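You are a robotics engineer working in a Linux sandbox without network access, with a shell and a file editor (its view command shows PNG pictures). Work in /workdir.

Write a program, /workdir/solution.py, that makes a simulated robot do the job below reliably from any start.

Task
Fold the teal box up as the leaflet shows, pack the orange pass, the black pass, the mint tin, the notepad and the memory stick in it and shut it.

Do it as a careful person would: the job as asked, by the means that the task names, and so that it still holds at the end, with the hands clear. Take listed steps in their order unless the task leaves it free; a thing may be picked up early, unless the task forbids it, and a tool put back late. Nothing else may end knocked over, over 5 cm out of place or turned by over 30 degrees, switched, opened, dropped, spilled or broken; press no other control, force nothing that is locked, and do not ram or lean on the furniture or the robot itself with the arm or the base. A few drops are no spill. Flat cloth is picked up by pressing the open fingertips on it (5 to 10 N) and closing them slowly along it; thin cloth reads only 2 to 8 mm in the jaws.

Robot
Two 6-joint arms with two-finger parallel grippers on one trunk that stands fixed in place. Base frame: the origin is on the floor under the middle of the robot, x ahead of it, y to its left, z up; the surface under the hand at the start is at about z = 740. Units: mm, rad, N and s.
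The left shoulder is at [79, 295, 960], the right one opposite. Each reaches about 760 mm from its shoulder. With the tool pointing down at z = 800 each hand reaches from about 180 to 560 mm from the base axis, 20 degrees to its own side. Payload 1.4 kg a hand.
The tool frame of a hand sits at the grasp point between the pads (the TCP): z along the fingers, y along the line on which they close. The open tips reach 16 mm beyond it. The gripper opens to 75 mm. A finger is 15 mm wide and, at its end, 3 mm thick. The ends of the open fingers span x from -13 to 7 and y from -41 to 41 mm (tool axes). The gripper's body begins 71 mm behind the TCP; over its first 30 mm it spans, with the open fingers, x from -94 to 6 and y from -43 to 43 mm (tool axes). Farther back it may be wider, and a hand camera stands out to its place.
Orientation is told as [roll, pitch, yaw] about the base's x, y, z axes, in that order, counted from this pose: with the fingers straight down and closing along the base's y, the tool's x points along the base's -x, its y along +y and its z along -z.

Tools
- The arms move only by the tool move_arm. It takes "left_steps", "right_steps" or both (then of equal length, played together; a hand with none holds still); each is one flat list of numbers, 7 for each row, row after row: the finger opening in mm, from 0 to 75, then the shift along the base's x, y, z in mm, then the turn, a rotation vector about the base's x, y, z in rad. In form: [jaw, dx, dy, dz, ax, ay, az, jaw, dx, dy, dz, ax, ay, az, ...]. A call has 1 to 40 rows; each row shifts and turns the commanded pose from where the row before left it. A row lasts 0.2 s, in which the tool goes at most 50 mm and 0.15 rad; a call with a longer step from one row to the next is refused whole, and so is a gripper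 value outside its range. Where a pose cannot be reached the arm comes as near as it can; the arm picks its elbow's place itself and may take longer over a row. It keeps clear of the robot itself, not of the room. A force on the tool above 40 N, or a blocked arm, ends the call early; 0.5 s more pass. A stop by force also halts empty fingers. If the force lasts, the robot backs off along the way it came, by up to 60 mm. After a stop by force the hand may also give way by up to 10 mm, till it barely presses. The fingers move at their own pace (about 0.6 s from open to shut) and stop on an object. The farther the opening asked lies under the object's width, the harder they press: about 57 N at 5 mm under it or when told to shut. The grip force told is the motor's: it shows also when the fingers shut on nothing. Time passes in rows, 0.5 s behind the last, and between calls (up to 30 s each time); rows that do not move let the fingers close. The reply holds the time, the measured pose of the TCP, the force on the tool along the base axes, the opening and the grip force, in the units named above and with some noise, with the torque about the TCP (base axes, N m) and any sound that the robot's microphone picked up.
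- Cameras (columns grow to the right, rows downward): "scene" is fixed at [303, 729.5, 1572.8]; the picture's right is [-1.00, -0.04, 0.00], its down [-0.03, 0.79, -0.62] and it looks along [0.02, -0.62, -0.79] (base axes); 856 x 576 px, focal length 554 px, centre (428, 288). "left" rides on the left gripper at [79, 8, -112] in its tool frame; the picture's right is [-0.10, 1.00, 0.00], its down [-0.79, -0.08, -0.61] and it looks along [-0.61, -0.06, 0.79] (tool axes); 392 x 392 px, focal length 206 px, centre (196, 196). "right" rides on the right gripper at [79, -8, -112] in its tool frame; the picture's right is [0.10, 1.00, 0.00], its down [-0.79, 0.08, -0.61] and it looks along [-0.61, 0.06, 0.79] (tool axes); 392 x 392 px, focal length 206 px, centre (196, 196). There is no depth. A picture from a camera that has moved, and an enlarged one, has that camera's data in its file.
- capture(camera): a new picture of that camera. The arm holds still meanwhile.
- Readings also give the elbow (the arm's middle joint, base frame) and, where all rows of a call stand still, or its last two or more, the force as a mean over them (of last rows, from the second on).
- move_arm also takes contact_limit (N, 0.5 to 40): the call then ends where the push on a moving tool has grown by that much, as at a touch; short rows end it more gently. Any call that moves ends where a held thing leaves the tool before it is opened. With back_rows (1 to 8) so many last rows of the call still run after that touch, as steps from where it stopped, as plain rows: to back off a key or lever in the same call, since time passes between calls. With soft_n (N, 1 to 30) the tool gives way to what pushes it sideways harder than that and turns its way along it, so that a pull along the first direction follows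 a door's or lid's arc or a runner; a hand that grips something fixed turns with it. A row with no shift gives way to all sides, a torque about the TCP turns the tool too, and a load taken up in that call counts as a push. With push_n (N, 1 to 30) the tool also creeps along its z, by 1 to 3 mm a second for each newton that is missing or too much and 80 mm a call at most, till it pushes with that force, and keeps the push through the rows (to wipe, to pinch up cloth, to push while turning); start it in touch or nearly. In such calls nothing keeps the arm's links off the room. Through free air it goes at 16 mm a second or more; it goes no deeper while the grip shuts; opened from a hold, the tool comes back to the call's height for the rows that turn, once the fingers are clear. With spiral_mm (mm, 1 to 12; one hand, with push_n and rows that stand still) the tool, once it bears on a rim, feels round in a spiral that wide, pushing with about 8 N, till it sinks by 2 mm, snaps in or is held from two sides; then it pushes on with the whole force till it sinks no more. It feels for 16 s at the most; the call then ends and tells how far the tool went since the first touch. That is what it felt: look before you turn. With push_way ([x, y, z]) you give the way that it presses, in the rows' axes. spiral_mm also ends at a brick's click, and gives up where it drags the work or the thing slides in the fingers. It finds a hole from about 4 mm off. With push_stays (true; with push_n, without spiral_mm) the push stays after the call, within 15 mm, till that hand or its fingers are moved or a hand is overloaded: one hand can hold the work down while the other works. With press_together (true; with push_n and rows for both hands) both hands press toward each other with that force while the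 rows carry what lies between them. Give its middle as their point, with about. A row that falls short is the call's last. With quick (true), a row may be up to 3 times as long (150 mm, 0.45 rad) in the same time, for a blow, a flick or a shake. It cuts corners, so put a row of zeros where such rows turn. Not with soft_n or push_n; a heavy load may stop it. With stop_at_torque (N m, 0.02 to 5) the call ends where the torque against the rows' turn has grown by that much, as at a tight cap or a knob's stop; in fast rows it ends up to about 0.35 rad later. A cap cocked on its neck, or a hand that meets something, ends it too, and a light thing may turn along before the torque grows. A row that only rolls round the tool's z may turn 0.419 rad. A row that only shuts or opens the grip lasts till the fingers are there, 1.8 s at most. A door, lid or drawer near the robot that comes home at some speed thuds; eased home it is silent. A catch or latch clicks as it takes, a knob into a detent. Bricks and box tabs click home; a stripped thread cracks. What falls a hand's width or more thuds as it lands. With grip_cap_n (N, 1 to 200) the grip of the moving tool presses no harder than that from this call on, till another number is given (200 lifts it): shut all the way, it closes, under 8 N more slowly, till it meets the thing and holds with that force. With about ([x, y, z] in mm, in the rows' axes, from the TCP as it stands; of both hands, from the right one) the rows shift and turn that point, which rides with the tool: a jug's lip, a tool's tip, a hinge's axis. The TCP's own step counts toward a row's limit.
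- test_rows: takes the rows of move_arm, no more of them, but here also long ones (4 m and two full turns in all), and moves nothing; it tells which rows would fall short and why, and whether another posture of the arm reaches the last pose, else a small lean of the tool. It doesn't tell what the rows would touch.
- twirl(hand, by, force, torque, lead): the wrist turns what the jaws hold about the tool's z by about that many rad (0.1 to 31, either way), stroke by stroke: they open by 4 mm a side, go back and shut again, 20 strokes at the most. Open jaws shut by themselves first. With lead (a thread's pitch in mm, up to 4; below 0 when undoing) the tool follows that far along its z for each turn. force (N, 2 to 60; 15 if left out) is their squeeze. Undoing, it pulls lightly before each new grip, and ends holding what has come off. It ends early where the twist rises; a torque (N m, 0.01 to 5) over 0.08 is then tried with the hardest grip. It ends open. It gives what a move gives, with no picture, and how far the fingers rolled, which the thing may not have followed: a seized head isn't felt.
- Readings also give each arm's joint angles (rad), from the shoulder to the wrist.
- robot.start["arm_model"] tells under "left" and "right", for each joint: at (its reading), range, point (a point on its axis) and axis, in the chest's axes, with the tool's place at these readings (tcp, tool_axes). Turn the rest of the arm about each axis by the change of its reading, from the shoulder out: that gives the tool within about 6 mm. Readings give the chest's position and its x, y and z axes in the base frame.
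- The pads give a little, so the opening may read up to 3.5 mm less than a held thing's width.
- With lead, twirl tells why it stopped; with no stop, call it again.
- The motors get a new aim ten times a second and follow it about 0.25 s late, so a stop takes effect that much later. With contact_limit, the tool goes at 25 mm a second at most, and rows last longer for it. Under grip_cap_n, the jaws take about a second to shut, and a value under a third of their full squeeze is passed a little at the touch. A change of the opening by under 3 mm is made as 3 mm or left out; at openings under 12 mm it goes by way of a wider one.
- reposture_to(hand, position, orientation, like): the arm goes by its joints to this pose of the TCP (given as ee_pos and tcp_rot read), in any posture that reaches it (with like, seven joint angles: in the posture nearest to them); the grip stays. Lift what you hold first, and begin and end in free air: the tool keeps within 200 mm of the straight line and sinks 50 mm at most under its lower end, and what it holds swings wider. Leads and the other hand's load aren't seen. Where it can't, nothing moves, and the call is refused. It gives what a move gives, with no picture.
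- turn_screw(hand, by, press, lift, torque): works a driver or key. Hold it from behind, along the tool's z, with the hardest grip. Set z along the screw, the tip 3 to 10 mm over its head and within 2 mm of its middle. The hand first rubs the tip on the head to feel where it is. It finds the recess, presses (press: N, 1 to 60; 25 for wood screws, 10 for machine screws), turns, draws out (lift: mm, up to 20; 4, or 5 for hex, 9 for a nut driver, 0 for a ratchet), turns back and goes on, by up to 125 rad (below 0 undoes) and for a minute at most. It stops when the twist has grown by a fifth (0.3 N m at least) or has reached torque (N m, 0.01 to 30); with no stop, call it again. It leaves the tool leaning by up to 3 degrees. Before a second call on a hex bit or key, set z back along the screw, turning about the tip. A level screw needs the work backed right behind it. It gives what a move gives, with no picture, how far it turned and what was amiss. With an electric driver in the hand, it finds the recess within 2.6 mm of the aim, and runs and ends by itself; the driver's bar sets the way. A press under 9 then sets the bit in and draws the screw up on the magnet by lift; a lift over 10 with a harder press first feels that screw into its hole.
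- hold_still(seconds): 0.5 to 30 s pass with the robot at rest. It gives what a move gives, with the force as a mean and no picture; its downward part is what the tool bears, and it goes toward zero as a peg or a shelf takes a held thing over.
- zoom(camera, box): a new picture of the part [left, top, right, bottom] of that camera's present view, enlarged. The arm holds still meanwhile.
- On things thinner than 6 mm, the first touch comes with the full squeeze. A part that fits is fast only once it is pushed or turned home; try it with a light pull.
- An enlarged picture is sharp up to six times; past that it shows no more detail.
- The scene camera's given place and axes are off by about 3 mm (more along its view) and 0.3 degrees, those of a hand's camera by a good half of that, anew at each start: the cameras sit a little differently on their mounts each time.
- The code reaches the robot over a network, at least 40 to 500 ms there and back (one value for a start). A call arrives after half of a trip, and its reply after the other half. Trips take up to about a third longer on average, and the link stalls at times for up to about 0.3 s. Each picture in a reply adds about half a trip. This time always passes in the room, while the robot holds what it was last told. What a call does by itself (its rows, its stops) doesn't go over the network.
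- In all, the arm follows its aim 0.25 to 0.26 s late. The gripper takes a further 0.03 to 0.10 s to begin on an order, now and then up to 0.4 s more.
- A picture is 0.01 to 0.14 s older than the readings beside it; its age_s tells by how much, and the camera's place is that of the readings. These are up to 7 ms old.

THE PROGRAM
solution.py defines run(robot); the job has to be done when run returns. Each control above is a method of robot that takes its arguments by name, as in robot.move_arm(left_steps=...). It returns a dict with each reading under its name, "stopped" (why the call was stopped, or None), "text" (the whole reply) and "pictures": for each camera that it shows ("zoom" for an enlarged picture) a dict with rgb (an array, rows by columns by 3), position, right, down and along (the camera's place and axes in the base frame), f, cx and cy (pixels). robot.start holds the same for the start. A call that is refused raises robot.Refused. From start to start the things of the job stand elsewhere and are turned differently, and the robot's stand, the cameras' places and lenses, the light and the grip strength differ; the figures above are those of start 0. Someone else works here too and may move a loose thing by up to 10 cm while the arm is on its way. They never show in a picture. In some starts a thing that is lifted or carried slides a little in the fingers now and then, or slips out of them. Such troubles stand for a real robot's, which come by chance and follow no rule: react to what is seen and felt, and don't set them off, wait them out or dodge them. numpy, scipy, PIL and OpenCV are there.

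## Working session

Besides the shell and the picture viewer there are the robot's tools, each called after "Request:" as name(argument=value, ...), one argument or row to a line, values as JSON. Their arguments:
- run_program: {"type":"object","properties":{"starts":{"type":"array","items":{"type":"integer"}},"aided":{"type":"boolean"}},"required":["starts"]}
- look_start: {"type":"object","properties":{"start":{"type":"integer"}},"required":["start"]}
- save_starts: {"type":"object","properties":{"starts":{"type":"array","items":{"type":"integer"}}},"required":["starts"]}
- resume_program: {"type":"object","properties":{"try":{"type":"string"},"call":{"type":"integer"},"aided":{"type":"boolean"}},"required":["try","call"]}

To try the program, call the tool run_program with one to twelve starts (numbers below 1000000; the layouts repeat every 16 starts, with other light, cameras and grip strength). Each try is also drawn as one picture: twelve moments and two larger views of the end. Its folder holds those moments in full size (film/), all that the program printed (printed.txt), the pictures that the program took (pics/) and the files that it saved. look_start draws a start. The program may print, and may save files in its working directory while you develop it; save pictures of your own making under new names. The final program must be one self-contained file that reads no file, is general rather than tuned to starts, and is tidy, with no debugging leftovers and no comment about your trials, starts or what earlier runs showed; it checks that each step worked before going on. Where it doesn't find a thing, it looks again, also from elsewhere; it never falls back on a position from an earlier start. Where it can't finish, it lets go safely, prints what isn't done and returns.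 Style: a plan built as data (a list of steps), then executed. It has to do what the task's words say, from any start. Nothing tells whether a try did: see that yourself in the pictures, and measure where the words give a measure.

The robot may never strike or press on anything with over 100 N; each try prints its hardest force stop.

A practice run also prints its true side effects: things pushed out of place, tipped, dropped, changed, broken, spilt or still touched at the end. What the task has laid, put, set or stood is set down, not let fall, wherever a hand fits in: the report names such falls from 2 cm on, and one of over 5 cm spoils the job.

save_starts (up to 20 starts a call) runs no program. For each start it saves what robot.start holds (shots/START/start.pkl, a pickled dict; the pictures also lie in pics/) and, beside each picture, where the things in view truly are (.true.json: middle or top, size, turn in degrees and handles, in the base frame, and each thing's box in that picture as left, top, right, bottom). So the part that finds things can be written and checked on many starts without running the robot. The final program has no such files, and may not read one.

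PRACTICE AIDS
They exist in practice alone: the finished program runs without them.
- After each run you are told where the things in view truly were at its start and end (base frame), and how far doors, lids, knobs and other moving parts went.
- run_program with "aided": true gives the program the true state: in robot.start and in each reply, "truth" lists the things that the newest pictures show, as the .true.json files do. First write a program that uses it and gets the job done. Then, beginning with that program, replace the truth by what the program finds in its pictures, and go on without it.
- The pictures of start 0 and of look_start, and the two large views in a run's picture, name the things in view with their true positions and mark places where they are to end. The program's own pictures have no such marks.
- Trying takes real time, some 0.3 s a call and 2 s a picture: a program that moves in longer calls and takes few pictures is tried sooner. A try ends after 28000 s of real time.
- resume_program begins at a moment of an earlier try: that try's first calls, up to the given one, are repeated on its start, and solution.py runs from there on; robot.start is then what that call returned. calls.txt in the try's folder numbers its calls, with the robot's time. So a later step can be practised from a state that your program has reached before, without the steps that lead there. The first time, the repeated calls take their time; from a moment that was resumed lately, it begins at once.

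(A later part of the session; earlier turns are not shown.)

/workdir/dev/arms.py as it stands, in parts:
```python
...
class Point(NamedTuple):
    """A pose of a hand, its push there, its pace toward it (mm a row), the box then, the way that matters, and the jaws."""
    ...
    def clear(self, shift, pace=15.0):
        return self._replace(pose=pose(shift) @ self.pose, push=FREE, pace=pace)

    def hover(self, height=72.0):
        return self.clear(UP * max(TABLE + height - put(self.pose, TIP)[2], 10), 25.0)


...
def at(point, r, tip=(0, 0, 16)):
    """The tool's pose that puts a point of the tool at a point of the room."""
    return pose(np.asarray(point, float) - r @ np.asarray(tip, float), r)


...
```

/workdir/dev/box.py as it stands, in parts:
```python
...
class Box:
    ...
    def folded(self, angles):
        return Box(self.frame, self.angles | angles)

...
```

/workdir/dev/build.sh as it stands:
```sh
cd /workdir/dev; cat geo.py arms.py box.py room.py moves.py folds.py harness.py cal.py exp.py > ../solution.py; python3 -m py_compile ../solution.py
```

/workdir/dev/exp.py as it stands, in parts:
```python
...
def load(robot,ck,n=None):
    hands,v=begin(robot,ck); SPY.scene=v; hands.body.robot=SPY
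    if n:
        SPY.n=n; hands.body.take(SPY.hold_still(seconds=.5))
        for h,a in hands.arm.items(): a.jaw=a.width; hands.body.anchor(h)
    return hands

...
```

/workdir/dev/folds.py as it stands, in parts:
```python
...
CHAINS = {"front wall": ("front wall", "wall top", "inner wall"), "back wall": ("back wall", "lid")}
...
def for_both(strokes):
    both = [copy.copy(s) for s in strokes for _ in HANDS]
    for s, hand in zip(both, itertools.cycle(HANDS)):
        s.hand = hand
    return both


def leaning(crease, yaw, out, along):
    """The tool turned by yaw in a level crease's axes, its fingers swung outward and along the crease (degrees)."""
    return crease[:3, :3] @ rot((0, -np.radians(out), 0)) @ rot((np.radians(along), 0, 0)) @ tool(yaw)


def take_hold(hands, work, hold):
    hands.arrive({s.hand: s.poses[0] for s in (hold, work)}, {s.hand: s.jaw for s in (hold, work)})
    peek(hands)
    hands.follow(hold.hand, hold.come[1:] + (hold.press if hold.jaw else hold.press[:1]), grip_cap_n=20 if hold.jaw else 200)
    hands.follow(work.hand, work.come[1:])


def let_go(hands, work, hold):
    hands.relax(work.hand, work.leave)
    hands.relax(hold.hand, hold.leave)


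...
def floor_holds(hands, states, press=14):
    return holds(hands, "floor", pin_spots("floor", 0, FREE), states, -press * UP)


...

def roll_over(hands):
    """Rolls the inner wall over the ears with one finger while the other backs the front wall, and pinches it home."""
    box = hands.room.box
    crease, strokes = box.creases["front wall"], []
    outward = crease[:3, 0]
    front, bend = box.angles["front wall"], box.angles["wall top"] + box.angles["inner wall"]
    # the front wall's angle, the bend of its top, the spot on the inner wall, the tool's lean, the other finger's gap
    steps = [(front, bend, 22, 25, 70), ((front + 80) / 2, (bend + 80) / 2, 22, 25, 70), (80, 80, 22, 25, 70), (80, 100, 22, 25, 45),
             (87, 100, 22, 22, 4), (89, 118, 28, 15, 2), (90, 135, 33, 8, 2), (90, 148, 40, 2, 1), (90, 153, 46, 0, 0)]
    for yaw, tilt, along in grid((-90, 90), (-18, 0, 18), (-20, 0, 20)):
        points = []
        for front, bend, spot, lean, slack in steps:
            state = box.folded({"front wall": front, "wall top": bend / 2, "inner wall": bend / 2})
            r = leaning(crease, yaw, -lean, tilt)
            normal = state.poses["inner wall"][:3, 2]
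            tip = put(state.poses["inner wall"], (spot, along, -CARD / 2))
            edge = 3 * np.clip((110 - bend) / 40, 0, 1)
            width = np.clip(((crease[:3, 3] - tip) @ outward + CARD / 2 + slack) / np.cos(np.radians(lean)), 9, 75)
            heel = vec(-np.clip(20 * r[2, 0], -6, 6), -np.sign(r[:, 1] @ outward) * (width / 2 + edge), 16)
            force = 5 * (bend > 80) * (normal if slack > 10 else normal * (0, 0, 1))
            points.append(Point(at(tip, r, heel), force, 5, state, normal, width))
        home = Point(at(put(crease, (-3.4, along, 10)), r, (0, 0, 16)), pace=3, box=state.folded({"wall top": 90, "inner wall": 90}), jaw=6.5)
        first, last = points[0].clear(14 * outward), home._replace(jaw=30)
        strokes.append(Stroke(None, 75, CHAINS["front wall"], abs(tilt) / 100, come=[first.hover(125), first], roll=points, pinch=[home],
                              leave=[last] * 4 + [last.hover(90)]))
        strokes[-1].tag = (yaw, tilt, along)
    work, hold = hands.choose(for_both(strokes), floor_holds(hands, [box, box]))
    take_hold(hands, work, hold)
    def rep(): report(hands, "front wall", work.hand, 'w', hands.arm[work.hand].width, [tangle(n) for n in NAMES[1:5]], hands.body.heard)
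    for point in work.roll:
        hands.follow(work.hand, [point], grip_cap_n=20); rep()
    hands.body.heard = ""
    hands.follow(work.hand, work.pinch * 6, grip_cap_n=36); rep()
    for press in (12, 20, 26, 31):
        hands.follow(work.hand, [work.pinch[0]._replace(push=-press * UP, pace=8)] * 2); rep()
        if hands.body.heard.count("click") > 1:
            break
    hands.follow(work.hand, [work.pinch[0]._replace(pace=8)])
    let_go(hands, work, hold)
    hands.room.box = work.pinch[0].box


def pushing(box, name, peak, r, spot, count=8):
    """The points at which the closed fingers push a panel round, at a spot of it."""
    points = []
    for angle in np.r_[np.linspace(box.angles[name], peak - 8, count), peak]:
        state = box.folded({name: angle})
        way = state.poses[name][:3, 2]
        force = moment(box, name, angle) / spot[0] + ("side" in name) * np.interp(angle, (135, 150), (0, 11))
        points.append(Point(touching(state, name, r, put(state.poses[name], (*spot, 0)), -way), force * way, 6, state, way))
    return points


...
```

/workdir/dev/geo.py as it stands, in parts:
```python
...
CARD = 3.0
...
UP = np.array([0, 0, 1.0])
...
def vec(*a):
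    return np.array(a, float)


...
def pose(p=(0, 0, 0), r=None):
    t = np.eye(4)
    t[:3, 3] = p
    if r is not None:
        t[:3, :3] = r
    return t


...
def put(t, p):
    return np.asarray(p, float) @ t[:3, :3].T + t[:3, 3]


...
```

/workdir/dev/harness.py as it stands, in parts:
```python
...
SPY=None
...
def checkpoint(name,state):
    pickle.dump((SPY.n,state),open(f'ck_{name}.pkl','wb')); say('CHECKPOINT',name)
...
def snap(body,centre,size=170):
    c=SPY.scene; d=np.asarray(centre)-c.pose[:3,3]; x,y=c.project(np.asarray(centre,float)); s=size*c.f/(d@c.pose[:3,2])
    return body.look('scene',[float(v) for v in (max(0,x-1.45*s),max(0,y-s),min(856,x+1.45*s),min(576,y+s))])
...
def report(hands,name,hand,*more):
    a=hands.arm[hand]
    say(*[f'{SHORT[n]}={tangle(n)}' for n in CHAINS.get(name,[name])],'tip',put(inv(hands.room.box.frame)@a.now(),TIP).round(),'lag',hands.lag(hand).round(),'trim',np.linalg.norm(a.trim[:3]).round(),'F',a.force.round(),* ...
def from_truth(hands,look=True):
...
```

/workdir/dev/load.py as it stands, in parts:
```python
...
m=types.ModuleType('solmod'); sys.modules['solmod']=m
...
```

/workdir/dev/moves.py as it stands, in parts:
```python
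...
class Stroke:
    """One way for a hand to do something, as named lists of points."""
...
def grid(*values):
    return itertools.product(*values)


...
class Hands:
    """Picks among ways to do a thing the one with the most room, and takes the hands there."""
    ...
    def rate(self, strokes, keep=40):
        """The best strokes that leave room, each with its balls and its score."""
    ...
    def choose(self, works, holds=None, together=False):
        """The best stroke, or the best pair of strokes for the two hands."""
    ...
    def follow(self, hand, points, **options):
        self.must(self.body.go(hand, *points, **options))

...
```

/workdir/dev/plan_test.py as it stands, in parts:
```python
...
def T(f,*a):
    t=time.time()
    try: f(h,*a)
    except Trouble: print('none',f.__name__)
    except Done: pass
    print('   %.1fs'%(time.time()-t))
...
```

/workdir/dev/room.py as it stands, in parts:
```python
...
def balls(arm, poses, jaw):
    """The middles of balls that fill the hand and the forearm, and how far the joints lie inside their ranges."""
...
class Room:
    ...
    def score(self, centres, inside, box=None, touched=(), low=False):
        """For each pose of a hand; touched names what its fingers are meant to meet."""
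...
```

```bash
cd /workdir/dev; cat harness.py cal.py exp.py plan_test.py lg.sh setmain.py pics.py load.py
```

```text
import pickle, os, sys, time, traceback
np.set_printoptions(precision=1, suppress=True, linewidth=220)
SHORT={'left side':'Ls','right side':'Rs','left front ear':'Lf','right front ear':'Rf','left back ear':'Lb','right back ear':'Rb','front wall':'F','wall top':'T','inner wall':'I','back wall':'B','lid':'Lid','left lid wing':'Lw','right lid wing':'Rw','lid flap':'Fl'}
class Spy:
    """dev wrapper: counts calls, logs"""
    def __init__(self, robot, n=0):
        self.r=robot; self.n=n; self.start=robot.start; self.Refused=robot.Refused; self.truth=robot.start.get('truth'); self.log=[]
    def __getattr__(self, name):
        def call(**kw):
            self.n+=1
            r=getattr(self.r,name)(**kw)
            self.truth=r.get('truth',self.truth)
            self.log.append((self.n,name,kw,{k:v for k,v in r.items() if k!='pictures'}))
            for k,p in r.get('pictures',{}).items():
                cv2.imwrite(f'm_{self.n}_{k}.jpg',np.asarray(p['rgb'])[...,::-1]); self.last=p
            return r
        return call
    def __getstate__(self): return {}
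    def __setstate__(self,s): pass
SPY=None
LOG=None
def say(*a):
    print(f'[{SPY.n}]',*a,file=LOG,flush=True)
def tstate():
    if not SPY.truth: return ''
    T={t['name']:t for t in SPY.truth}; b=T.get('teal box')
    return (f"box {b['centre']} y{b['yaw']:.0f} t{b['tilt']} " if b else '')+' '.join(f"{s}{T['teal box '+n]['now']:.0f}" for n,s in SHORT.items() if 'teal box '+n in T)
import types
def _mod():
    m=types.ModuleType('solmod'); sys.modules['solmod']=m
    for n,c in list(globals().items()):
        if isinstance(c,type) and c.__module__ in ('<run_path>','solution','solmod','__main__'): c.__module__='solmod'; setattr(m,n,c)
def checkpoint(name,state):
    pickle.dump((SPY.n,state),open(f'ck_{name}.pkl','wb')); say('CHECKPOINT',name)
def begin(robot,resume=None):
    global SPY,LOG
    LOG=open('log.txt','w'); _mod()
    SPY=Spy(robot)
    if resume:
        SPY.n,state=pickle.load(open('/workdir/runs/'+resume,'rb'))
        return state
def snap(body,centre,size=170):
    c=SPY.scene; d=np.asarray(centre)-c.pose[:3,3]; x,y=c.project(np.asarray(centre,float)); s=size*c.f/(d@c.pose[:3,2])
    return body.look('scene',[float(v) for v in (max(0,x-1.45*s),max(0,y-s),min(856,x+1.45*s),min(576,y+s))])
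def true_flat(truth):
    LOCAL={'teal box':(0,0),'teal box lid flap':(0,317.7),'teal box lid':(0,144.5),'teal box right lid wing':(102,231.2),'teal box left lid wing':(-102,231.2),'teal box left side':(-106.6,0),'teal box right side':(106.6,0),'teal box left back ear':(-133.8,88.3),'teal box right back ear':(133.8,88.3),'teal box left front ear':(-133.8,-88.3),'teal box right front ear':(133.8,-88.3),'teal box back wall':(0,91.7),'teal box front wall':(0,-91.7),'teal box wall top':(0,-145),'teal box inner wall':(0,-151.7)}
    T={t['name']:t for t in truth}
    ok=[n for n in T if n in LOCAL and abs(T[n].get('pivot',T[n].get('centre'))[2]-741.5)<1.6]
    if len(ok)<3: return flat_pose(*T['teal box']['centre'][:2],np.radians(T['teal box']['yaw']))
    A=np.array([LOCAL[n] for n in ok]); B=np.array([T[n].get('pivot',T[n].get('centre'))[:2] for n in ok])
    a,b=A-A.mean(0),B-B.mean(0)
    yaw=np.arctan2((a[:,0]*b[:,1]-a[:,1]*b[:,0]).sum(),(a*b).sum())
    return flat_pose(*(B.mean(0)-rot((0,0,yaw))[:2,:2]@A.mean(0)),yaw)
def run(robot):
    try:
        main(robot)
    except Exception:
        LOG.write(''.join(traceback.format_exc().splitlines(True)[-6:])); print('EXC')
    finally:
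        pickle.dump(SPY.log,open('calls.pkl','wb')); pickle.dump(VIEWS,open('views.pkl','wb')); LOG.close()
def tangle(name):
    T={t['name']:t for t in SPY.truth}
    return T.get('teal box '+name,{}).get('now')
def report(hands,name,hand,*more):
    a=hands.arm[hand]
    say(*[f'{SHORT[n]}={tangle(n)}' for n in CHAINS.get(name,[name])],'tip',put(inv(hands.room.box.frame)@a.now(),TIP).round(),'lag',hands.lag(hand).round(),'trim',np.linalg.norm(a.trim[:3]).round(),'F',a.force.round(),*more)
def from_truth(hands,look=True):
    if look: peek(hands); keep(hands,'scene',snap(hands.body,put(hands.room.box.frame,(0,60,20)),230))
    T={t['name']:t for t in SPY.truth}
    ang={n:T['teal box '+n]['now'] for n in NAMES if 'teal box '+n in T}
    box=hands.room.box.folded(ang); local=Box(np.eye(4),box.angles)
    A=[local.creases[n][:2,3] for n in ang]; B=[T['teal box '+n]['pivot'][:2] for n in ang]
    if 'teal box' in T: A.append((0,0)); B.append(T['teal box']['centre'][:2])
    A,B=np.array(A),np.array(B); frame=box.frame
    if len(A)>2:
        a,b=A-A.mean(0),B-B.mean(0)
        yaw=np.arctan2((a[:,0]*b[:,1]-a[:,1]*b[:,0]).sum(),(a*b).sum())
        frame=flat_pose(*(B.mean(0)-rot((0,0,yaw))[:2,:2]@A.mean(0)),yaw)
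    if 'teal box lid' in T and 'teal box back wall' not in T:
        box=box.folded({'back wall':np.degrees(np.arcsin(np.clip((T['teal box lid']['pivot'][2]-741.5)/52.8,-1,1)))})
    hands.room.box=Box(frame,box.angles); say('TRUTH',tstate()) if look else None

VIEWS=[]
def keep(hands,camera,view):
    VIEWS.append(dict(n=SPY.n,camera=camera,picture=SPY.last,pose=view.pose,truth=SPY.truth,frame=hands.room.box.frame,angles=hands.room.box.angles,
                      arms={h:(a.now(),a.width) for h,a in hands.arm.items()},errors={h:a.errors for h,a in hands.arm.items()}))
def peek(hands,*cams):
    for c in cams or HANDS:
        keep(hands,c,hands.body.look(c))

PARK = {"left": pose((260, 470, 990), tool(0)), "right": pose((260, -470, 990), tool(0))}

def survey_poses(arm, frame, count=9):
    """Varied poses from which the hand's camera sees much of the blank's outline."""
    marks = put(frame, outline_marks(20)[0])
    mount = vec(79, 8 * arm.side, -112)
    rng = np.random.default_rng(1)
    options = []
    while len(options) < 60:
        r = tool(-arm.side * 45 + rng.uniform(-75, 75), rng.uniform(0, 30), rng.uniform(0, 360))
        target = put(frame, (rng.uniform(-100, 100), rng.uniform(-150, 250), 0))
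        eye = target - r @ vec(-0.3, 0, 0.95) * rng.uniform(210, 330)
        goal = pose(eye - r @ mount, r)
        d = (marks - eye) @ r
        seen = (np.abs(d[:, 1]) < 0.8 * d[:, 2]) & (d[:, 0] < 0.08 * d[:, 2]) & (d[:, 0] > -0.65 * d[:, 2])
        if (goal[2, 3] > 830 and 220 < goal[0, 3] < frame[0, 3] + 50 and arm.side * goal[1, 3] > -170
                and seen.sum() > 22 and arm.reach(goal) > 0.3):
            options.append(goal)
    apart = lambda a, b: np.linalg.norm(gap(a, b) * (1, 1, 1, 250, 250, 250))
    chosen = [max(options, key=lambda p: p[2, 3] + 300 * -p[2, 2])]
    while len(chosen) < count:
        chosen.append(max(options, key=lambda p: min(apart(p, c) for c in chosen)))
    tour = [chosen.pop(0)]
    while chosen:
        tour.append(chosen.pop(int(np.argmin([apart(tour[-1], p) for p in chosen]))))
    return tour

def calibrate(body, frame):
    for hand, arm in body.arm.items():
        shots = []
        for goal in survey_poses(arm, frame):
            body.go(hand, goal)
            view = body.look(hand)
            edges = match_outline(view, frame)
            if edges:
                shots.append((view, edges))
                if len(shots) in (1, 3):
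                    fit_arm(arm, shots, frame)
        misfit = fit_arm(arm, shots, frame)
        while misfit.max() > 0.9 and len(shots) > 4:
            say('drop', misfit)
            shots.pop(misfit.argmax())
            misfit = fit_arm(arm, shots, frame)
        say(hand, misfit, (arm.errors - Arm.USUAL) / Arm.SPREAD)
        body.go(hand, PARK[hand])

def bearing(arm, p):
    return np.degrees(np.arctan2(p[1] - 300 * arm.side, p[0] - 60))

def attempt(hands,f,*a):
    for k in range(2):
        try:
            f(hands,*a); break
        except Trouble as e:
            say('TROUBLE',e)
            hands.retreat()
            from_truth(hands)
    else: raise Trouble('gave up')
    from_truth(hands); checkpoint(f'{SPY.n}',(hands,SPY.scene))

def load(robot,ck,n=None):
    hands,v=begin(robot,ck); SPY.scene=v; hands.body.robot=SPY
    if n:
        SPY.n=n; hands.body.take(SPY.hold_still(seconds=.5))
        for h,a in hands.arm.items(): a.jaw=a.width; hands.body.anchor(h)
    return hands

def main(robot):
    begin(robot); SPY.n=357
    def mv(what,rows,**k):
        r=SPY.move_arm(right_steps=[float(x) for row in rows for x in row],**k)
        say(what,r['right_grip_width'],r['right_grip_force'],r['right_ee_pos'],r['right_contact_force'],r['stopped'],[tangle(n) for n in ('front wall','wall top','inner wall')],[l for l in r['text'].split('\n') if 'heard' in l])
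    mv('open',[(12,0,0,6,0,0,0)]+[(12,0,0,0,0,0,0)]*2,grip_cap_n=17)
    mv('shut',[(6.5,0,0,0,0,0,0)]*6,grip_cap_n=17)
    mv('rock',[(6.5,0,0,0,0,a,0) for a in (.07,.07,-.07,-.07,-.07,-.07,.07,.07,0)])
    for k in range(4):
        mv('down',[(6.5,0,0,-3,0,0,0)]*3)
    mv('rock',[(6.5,0,0,0,0,a,0) for a in (.07,.07,-.07,-.07,-.07,-.07,.07,.07,0)])
    for w in (13,25):
        mv('open',[(w,0,0,0,0,0,0)]*3)
from load import *
class Done(Exception): pass
def stop(*a): raise Done
m.take_hold=stop; m.Hands.alone=stop
def T(f,*a):
    t=time.time()
    try: f(h,*a)
    except Trouble: print('none',f.__name__)
    except Done: pass
    print('   %.1fs'%(time.time()-t))
n,(h,v)=pickle.load(open('/workdir/runs/'+sys.argv[1],'rb'))
def S(**k): h.room.box=h.room.box.folded({n:k[s] for n,s in SHORT.items() if s in k})
exec(sys.stdin.read())
d=$(ls -d /workdir/runs/* | tail -1); echo $d; cut -c1-${1:-230} $d/log.txt
import sys
s=open('/workdir/dev/exp.py').read()
s=s[:s.index('def main')]+'def main(robot):\n'+''.join('    '+l+'\n' for l in sys.stdin.read().splitlines())
open('/workdir/dev/exp.py','w').write(s)
import os; os.system('cd /workdir/dev && sh build.sh')
import sys,glob,os
from tools import *
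d=glob.glob(f'/workdir/runs/{sys.argv[1]}*')[0]
a=int(sys.argv[2]); b=int(sys.argv[3]) if len(sys.argv)>3 else 9999
cols=int(sys.argv[4]) if len(sys.argv)>4 else 3
kinds=sys.argv[5].split(',') if len(sys.argv)>5 else ['zoom','scene','left','right']
ims=[]
for f in sorted(glob.glob(d+'/m_*.jpg'),key=lambda f:int(os.path.basename(f).split('_')[1])):
    _,n,k=os.path.basename(f)[:-4].split('_')
    if a<=int(n)<=b and k in kinds:
        im=np.array(Image.open(f).convert('RGB')); im=(255*(im/255.)**.7).astype('u1')
        im=cv2.resize(im,(int(im.shape[1]*340/im.shape[0]),340),interpolation=cv2.INTER_AREA); cv2.putText(im,n,(3,18),0,.6,(255,0,0),2); ims.append(im)
sheet(ims[:12],'/tmp/a.png',cols); print(len(ims))
import sys,pickle,types,glob,json,time
import numpy as np
PARTS=open('/workdir/dev/build.sh').read().split('cat ')[1].split(' >')[0].split()
m=types.ModuleType('solmod'); sys.modules['solmod']=m
exec(compile(''.join(open('/workdir/dev/'+p).read() for p in PARTS),'/workdir/solution.py','exec'),m.__dict__)
m.say=lambda *a: print(*a)
globals().update({k:v for k,v in m.__dict__.items() if not k.startswith('__')})
from tools import sheet
np.set_printoptions(precision=1,suppress=True,linewidth=200)
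```

View /workdir/start0/pics/000_scene.png

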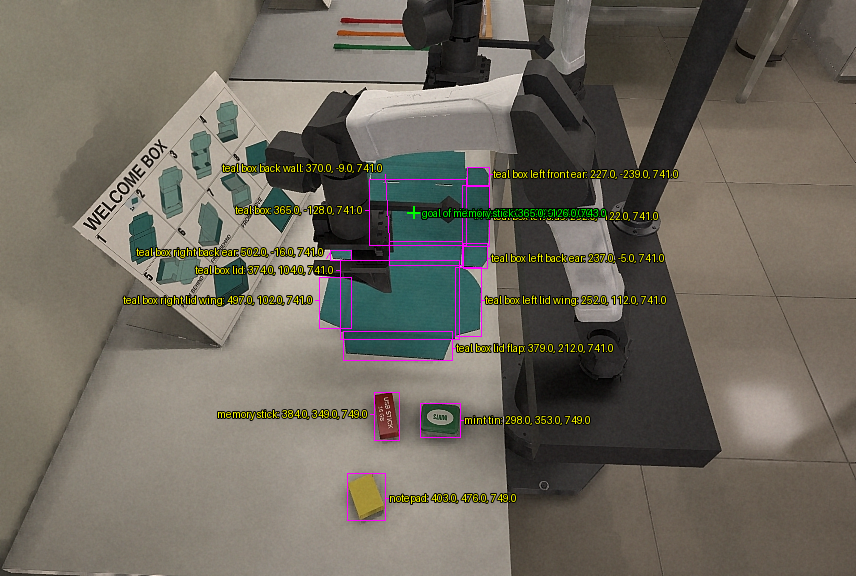

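```bash
cd /workdir/dev; cut -c1-200 ../runs/054_start0/log.txt | tail -22; python - <<'E'
s=open('folds.py').read()
a=s.index('def roll_over'); b=s.index('def pushing')
new='''def roll_over(hands):
    """Rolls the inner wall over the ears with one finger while the other backs the front wall, and pinches it home."""
    box = hands.room.box
    crease, strokes = box.creases["front wall"], []
    outward = crease[:3, 0]
    front, bend = box.angles["front wall"], box.angles["wall top"] + box.angles["inner wall"]
    # the front wall's angle, the bend of its top, the spot on the inner wall, the tool's lean, the other finger's gap
    steps = [(front, bend, 22, 25, 70), ((front + 80) / 2, (bend + 80) / 2, 22, 25, 70), (80, 80, 22, 25, 70), (80, 100, 22, 25, 45),
             (87, 100, 22, 22, 4), (89, 118, 28, 15, 2), (90, 135, 33, 8, 2), (90, 148, 40, 2, 1), (90, 153, 46, 0, 0)]
    for yaw, along in grid((-90, 90), (45,)):
        points = []
        side = np.sign(leaning(crease, yaw, 0, 0)[:, 0] @ crease[:3, 1])
        for front, bend, spot, lean, slack in steps:
            state = box.folded({"front wall": front, "wall top": bend / 2, "inner wall": bend / 2})
            r = leaning(crease, yaw, -lean, 0)
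            normal = state.poses["inner wall"][:3, 2]
            tip = put(state.poses["inner wall"], (spot, side * along, -CARD / 2))
            edge = 3 * np.clip((110 - bend) / 40, 0, 1)
            width = np.clip(((crease[:3, 3] - tip) @ outward + CARD / 2 + slack) / np.cos(np.radians(lean)), 9, 75)
            heel = vec(-np.clip(20 * r[2, 0], -6, 6), -np.sign(r[:, 1] @ outward) * (width / 2 + edge), 16)
            force = 5 * (bend > 80) * (normal if slack > 10 else normal * (0, 0, 1))
            points.append(Point(at(tip, r, heel), force, 5, state, normal, width))
        home = Point(at(put(crease, (-3.4, side * along, 10)), r, (0, 0, 16)), pace=3, box=state.folded({"wall top": 90, "inner wall": 90}), jaw=6.5)
        first, last = points[0].clear(14 * outward), home._replace(jaw=30)
        strokes.append(Stroke(None, 75, CHAINS["front wall"], 0, come=[first.hover(125), first], roll=points, pinch=[home],
                              leave=[last] * 4 + [last.hover(90)]))
        strokes[-1].tag = (yaw, side, along); strokes[-1].side = side; strokes[-1].yaw = yaw; strokes[-1].along = along
    work, hold = hands.choose(for_both(strokes), floor_holds(hands, [box, box]))
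    take_hold(hands, work, hold)
    def rep(*a): report(hands, "front wall", work.hand, 'w', hands.arm[work.hand].width, 'M', hands.body.reply[work.hand + '_moment'], hands.body.heard, *a)
    hands.follow(work.hand, work.roll, grip_cap_n=20); rep()
    hands.body.heard = ""
    hands.follow(work.hand, work.pinch * 6, grip_cap_n=36); rep()
    checkpoint(f'{SPY.n}', (hands, SPY.scene))
    home = work.pinch[0]
    hands.follow(work.hand, [home._replace(jaw=12)] * 2 + [home] * 4, grip_cap_n=14); rep()
    for tilt in (8, 14, 18, 21, 24, 27, 30, 33, 36):
        r = leaning(crease, work.yaw, 0, work.side * tilt)
        hands.follow(work.hand, [home._replace(pose=at(put(crease, (-3.4, work.side * work.along, 12)), r), push=-UP * tilt / 3)]); rep(tilt, r[2].round(2))
        snap(hands.body, put(box.frame, (0, -90, 60)), 130)
        if hands.body.heard.count("click") > 1:
            break
    hands.follow(work.hand, [work.pinch[0]._replace(pace=8)])
    let_go(hands, work, hold)
    hands.room.box = work.pinch[0].box


'''
open('folds.py','w').write(s[:a]+new+s[b:])
E
python setmain.py <<'E'
hands=load(robot,'054_start0/ck_341.pkl')
roll_over(hands); from_truth(hands); checkpoint(f'{SPY.n}',(hands,SPY.scene))
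E
python plan_test.py 054_start0/ck_341.pkl <<'E'
T(roll_over)
c=h.room.box.creases['front wall']
for yaw in (-90,90):
    side = np.sign(leaning(c, yaw, 0, 0)[:, 0] @ c[:3, 1]); print(yaw,side,leaning(c,yaw,0,side*20)[2])
E
```

```text
[348] F=42.8 T=30.9 I=32.7 tip [ -22. -149.   55.] lag [2. 1. 2.] trim 0.0 F [ 2. -1. -1.] w 38.9 [None, 84.5, 84.6, 84.5] 
[349] F=60.5 T=33.4 I=33.1 tip [ -21. -139.   57.] lag [ 1.  3. -1.] trim 0.0 F [ 2. -2. -1.] w 67.0 [None, 84.5, 85.1, 84.8] 
[350] F=77.4 T=39.5 I=37.9 tip [ -21. -116.   53.] lag [ 1.  3. -1.] trim 0.0 F [-0. -2.  2.] w 74.9 [None, 84.5, 87.8, 87.7] 
[351] F=77.9 T=55.2 I=51.3 tip [ -23. -108.   44.] lag [3. 1. 1.] trim 0.0 F [ 0. -1.  6.] w 69.1 [None, 84.6, 87.9, 87.8] 
[352] F=86.5 T=51.9 I=49.6 tip [-22. -86.  50.] lag [2. 3. 2.] trim 0.0 F [ 1. -0.  0.] w 45.4 [None, 85.1, 89.1, 89.1] 
[353] F=90.7 T=58.4 I=55.8 tip [-22. -77.  43.] lag [ 2. -1. -0.] trim 0.0 F [-1. -1.  4.] w 36.4 [None, 85.5, 94.5, 94.6] 
[354] F=90.6 T=59.8 I=63.4 tip [-22. -76.  39.] lag [ 2. -2. -7.] trim 0.0 F [-3. -1.  6.] w 33.5 [None, 85.9, 94.2, 94.1] 
[355] F=90.5 T=68.7 I=71.2 tip [-21. -78.  31.] lag [ 1. -1. -8.] trim 0.0 F [-4. -3.  6.] w 31.0 [None, 87.3, 93.1, 93.1] 
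[356] F=89.6 T=75.2 I=73.9 tip [-21. -78.  21.] lag [ 1.  0. -5.] trim 0.0 F [-1. -1.  5.] w 30.6 [None, 88.1, 91.0, 91.1] 
[357] F=90.0 T=69.1 I=111.0 tip [-20. -88.  17.] lag [ 0. -0. -6.] trim 0.0 F [-1. -0.  5.] w 8.6 [None, 88.7, 89.6, 89.6] 
[358] F=90.0 T=69.1 I=111.0 tip [-22. -88.  19.] lag [ 2. -0. -7.] trim 0.0 F [-1. -0. 16.] w 8.6 [None, 88.7, 89.6, 89.6] 
[359] F=90.0 T=69.1 I=111.0 tip [-22. -88.  20.] lag [ 2. -0. -9.] trim 0.0 F [-2. -0. 25.] w 8.6 [None, 88.7, 89.6, 89.6] 
[360] F=90.0 T=69.1 I=110.9 tip [-26. -90.  18.] lag [ 6.  2. -6.] trim 0.0 F [-1. -0. 30.] w 8.6 [None, 88.7, 89.6, 89.6] 
[361] F=90.0 T=69.5 I=110.5 tip [-27. -89.  18.] lag [ 7.  1. -6.] trim 0.0 F [-2. -2. 35.] w 8.6 [None, 88.7, 89.6, 89.6] 
[367] TRUTH box [384.0, -96.0, 742.0] y1 t0 Rs89 Lf86 Rf86 Lb91 Rb89 F52 T39 I65 B-0
[367] CHECKPOINT 367
    main(robot)
    ~~~~^^^^^^^
  File "solution.py", line 1356, in main
    assert hands.room.box.angles['inner wall']>80
           ^^^^^^^^^^^^^^^^^^^^^^^^^^^^^^^^^^^^^^
AssertionError
none roll_over
   5.3s
-90 1.0 [ 0.3  0.  -0.9]
90 -1.0 [ 0.3 -0.  -0.9]
```

```bash
cd /workdir/dev; python plan_test.py 054_start0/ck_341.pkl <<'E'
def ch(self,works,holds=None,together=False):
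    for s in works:
        r=self.rate([s]); 
        print(s.hand,s.tag,round(s.score,2))
        if hasattr(s,'balls'):
            for p in s.points:
                c,i=balls(self.arm[s.hand],p.pose,p.jaw or s.jaw); self.room.score(c,i,p.box,s.touched,True); print('   ',np.round(self.room.terms,2).tolist(), p.pose[:3,3].round()) if min(self.room.terms)<0.4 else 0
    raise Done
m.Hands.choose=ch
print(h.room.box.frame[:3,3], h.room.box.angles)
T(roll_over)
E
```

```text
[383.1 -95.5 740. ] {'floor': 0.0, 'left side': 85.0, 'right side': 84.5, 'left front ear': 84.6, 'right front ear': 84.3, 'left back ear': 90.6, 'right back ear': 89.2, 'front wall': 42.8, 'wall top': 30.9, 'inner wall': 32.7, 'back wall': -0.0, 'lid': 0.0, 'left lid wing': 86.9, 'right lid wing': 84.7, 'lid flap': 86.5}
left (-90, np.float64(1.0), 45) -8.39
right (-90, np.float64(1.0), 45) -3.75
left (90, np.float64(-1.0), 45) -8.37
right (90, np.float64(-1.0), 45) -0.35
    [2.89, 3.16, 2.84, 0.25, 5.73, 9.13] [ 339. -178.  798.]
    [2.83, 3.08, 2.86, 0.14, 5.38, 9.03] [ 339. -176.  789.]
    [2.76, 3.01, 2.89, -0.09, 4.94, 8.88] [ 339. -175.  779.]
    [2.77, 2.96, 2.9, -0.26, 4.51, 8.73] [ 339. -174.  772.]
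    [2.85, 2.95, 2.9, -0.35, 4.18, 8.6] [ 339. -184.  768.]
   0.2s
```

```bash
cd /workdir/dev; python - <<'E'
s=open('folds.py').read()
s=s.replace('''Stroke(None, 75, CHAINS["front wall"], 0, come''','''Stroke(None, 75, (*CHAINS["front wall"], "left front ear", "right front ear"), 0, come''')
open('folds.py','w').write(s)
E
sh build.sh; python plan_test.py 054_start0/ck_341.pkl <<'E'
T(roll_over)
E
```

```text
choose 0.59 right [90. -1. 45.] 1.00 left [26. 62. 90. 34. 25.] 0.71
   4.7s
```

Request:
resume_program(
  try="054_start0",
  call=341,
  aided=true,
)

```text
start 0: the program ran to its end; ended at 1005 s after 26 calls; force stops 0; side effects: welcome is still touched; welcome front is still touched; welcome inner is still touched; welcome roll is still touched; picture: runs/057_start0/film.png
truly, at the start (base frame, mm): teal box middle [365.0, -128.0, 741.0], turned -2.0 degrees; orange pass middle [271.0, -389.0, 748.0], turned -129.0 degrees; teal box inside top [365.0, -126.0, 743.0], turned -2.0 degrees; black pass middle [449.0, -418.0, 748.0], turned 164.0 degrees; mint tin middle [298.0, 353.0, 749.0], turned -4.0 degrees; notepad middle [403.0, 476.0, 749.0], turned -64.0 degrees; memory stick middle [384.0, 349.0, 749.0], turned 103.0 degrees; teal box lid flap middle [379.0, 212.0, 741.0], turned to 0.0 degrees (shut 90.0, open 0.0); teal box lid middle [374.0, 104.0, 741.0], turned to 0.0 degrees (shut 90.0, open 0.0); teal box right lid wing middle [497.0, 102.0, 741.0], turned to 0.0 degrees (shut 90.0, open 0.0); teal box left lid wing middle [252.0, 112.0, 741.0], turned to 0.0 degrees (shut 90.0, open 0.0); teal box left side middle [232.0, -122.0, 741.0], turned to 0.0 degrees (shut 90.0, open 0.0); teal box left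 back ear middle [237.0, -5.0, 741.0], turned to 0.0 degrees (shut 90.0, open 0.0); teal box back wall middle [370.0, -9.0, 741.0], turned to -0.0 degrees (shut 90.0, open 0.0); teal box left front ear middle [227.0, -239.0, 741.0], turned to -0.0 degrees (shut 90.0, open 0.0); teal box right back ear middle [502.0, -16.0, 741.0], turned to 0.0 degrees (shut 90.0, open 0.0)
truly, at the end (base frame, mm): teal box middle [399.0, -102.0, 756.0], turned 6.0 degrees; orange pass middle [271.0, -389.0, 748.0], turned -129.0 degrees; teal box inside top [399.0, -101.0, 758.0], turned 6.0 degrees; black pass middle [449.0, -418.0, 748.0], turned 164.0 degrees; mint tin middle [298.0, 353.0, 749.0], turned -4.0 degrees; notepad middle [403.0, 476.0, 749.0], turned -64.0 degrees; memory stick middle [384.0, 349.0, 749.0], turned 103.0 degrees; teal box left front ear middle [336.0, -198.0, 794.0], turned to 90.0 degrees (shut 90.0, open 0.0); teal box inner wall middle [412.0, -186.0, 785.0], turned to 109.9 degrees (shut 90.0, open 0.0); teal box front wall middle [413.0, -193.0, 782.0], turned to 90.4 degrees (shut 90.0, open 0.0); teal box wall top middle [416.0, -189.0, 810.0], turned to 70.1 degrees (shut 90.0, open 0.0); teal box back wall middle [386.0, 15.0, 756.0], turned to 0.0 degrees (shut 90.0, open 0.0); teal box right back ear middle [470.0, -5.0, 772.0], turned to 89.1 degrees (shut 90.0, open 0.0); teal box left back ear middle [317.0, -23.0, 794.0], turned to 90.6 degrees (shut 90.0, open 0.0); teal box left side middle [297.0, -114.0, 797.0], turned to 88.4 degrees (shut 90.0, open 0.0); teal box right side middle [509.0, -90.0, 768.0], turned to 88.4 degrees (shut 90.0, open 0.0)
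truly, parts that move: teal box lid flap turns from 90 (shut) to 0 (open) degrees: 0 at the start, 0 to 0 on the way, 0 at the end; teal box lid turns from 90 (shut) to 0 (open) degrees: 0 at the start, 0 to 0 on the way, 0 at the end; teal box right lid wing turns from 90 (shut) to 0 (open) degrees: 0 at the start, 0 to 0 on the way, 0 at the end; teal box left lid wing turns from 90 (shut) to 0 (open) degrees: 0 at the start, 0 to 0 on the way, 0 at the end; teal box left side turns from 90 (shut) to 0 (open) degrees: 0 at the start, 0 to 88.4 on the way, 88.4 at the end; teal box left back ear turns from 90 (shut) to 0 (open) degrees: 0 at the start, 0 to 90.8 on the way, 90.6 at the end; teal box back wall turns from 90 (shut) to 0 (open) degrees: -0 at the start, -0 to 1.4 on the way, 0 at the end; teal box left front ear turns from 90 (shut) to 0 (open) degrees: -0 at the start, -0 to 90.9 on the way, 90 at the end
EXC
```

```bash
sh /workdir/dev/lg.sh 200
```

```text
/workdir/runs/057_start0
[341] choose 0.59 right [90. -1. 45.] 1.00 left [26. 62. 90. 34. 25.] 0.71
[348] F=89.2 T=71.3 I=78.8 tip [-45. -79.  21.] lag [ 0.  1. -5.] trim 0.0 F [-6. -3.  6.] w 30.6 M [0.14, -0.12, -0.05] 
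[349] F=90.0 T=69.0 I=111.0 tip [-44. -88.  18.] lag [-1. -0. -6.] trim 0.0 F [1. 0. 6.] w 8.6 M [0.08, -0.1, -0.06] 
[349] CHECKPOINT 349
[350] F=90.0 T=68.9 I=111.1 tip [-44. -88.  16.] lag [-1. -0. -4.] trim 0.0 F [2. 1. 6.] w 8.6 M [0.05, -0.08, -0.06] 
[351] F=90.0 T=68.8 I=111.2 tip [-47. -89.  17.] lag [ 2.  1. -4.] trim 0.0 F [-4. -2.  3.] w 8.6 M [0.07, -0.42, -0.03]  8 [ 0.1 -0.  -1. ]
[353] F=90.0 T=68.6 I=111.4 tip [-48. -89.  18.] lag [ 3.  0. -5.] trim 0.0 F [-5. -1.  6.] w 8.6 M [0.02, -0.39, -0.09]  14 [ 0.2 -0.  -1. ]
[355] F=90.0 T=68.5 I=111.5 tip [-48. -89.  19.] lag [ 3.  0. -6.] trim 0.0 F [-7. -1.  7.] w 8.6 M [0.0, -0.37, -0.04]  18 [ 0.3 -0.  -0.9]
[357] F=90.0 T=68.5 I=111.5 tip [-49. -89.  20.] lag [ 4.  1. -6.] trim 0.0 F [-6. -1.  8.] w 8.6 M [-0.01, -0.4, -0.09]  21 [ 0.4 -0.  -0.9]
[359] F=90.4 T=68.8 I=111.3 tip [-39. -93.  21.] lag [-6.  5. -7.] trim 0.0 F [-6. -2. 10.] w 8.6 M [0.31, -2.13, 0.26]  24 [ 0.4 -0.  -0.9]
[361] F=90.4 T=69.1 I=110.9 tip [-33. -96.  24.] lag [-12.   8. -10.] trim 0.0 F [-13.  -6.  15.] w 8.6 M [0.61, -3.18, 0.16]  27 [ 0.5 -0.  -0.9]
[363] F=90.4 T=69.3 I=110.8 tip [-28. -99.  29.] lag [-17.  10. -15.] trim 0.0 F [-14.  -6.  17.] w 8.6 M [0.72, -3.7, 0.34]  30 [ 0.5 -0.  -0.9]
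[365] F=90.4 T=69.8 I=110.3 tip [ -26. -100.   38.] lag [-19.  11. -24.] trim 0.0 F [-18.  -7.  22.] w 8.6 M [0.84, -4.5, 0.38]  33 [ 0.5 -0.  -0.8]
[367] STOP None ['right row 1 (row 1: joint 4 at its end (1 is at the shoulder); short by 7.0 mm and 0.035 rad)']
  File "solution.py", line 781, in follow
    self.must(self.body.go(hand, *points, **options))
    ~~~~~~~~~^^^^^^^^^^^^^^^^^^^^^^^^^^^^^^^^^^^^^^^^
  File "solution.py", line 778, in must
    raise Trouble(f"the arm was stopped ({stopped})")
solmod.Trouble: the arm was stopped (out of reach)
```

```bash
cd /workdir/dev; python pics.py 057 355 367 3
```

```text
6
```

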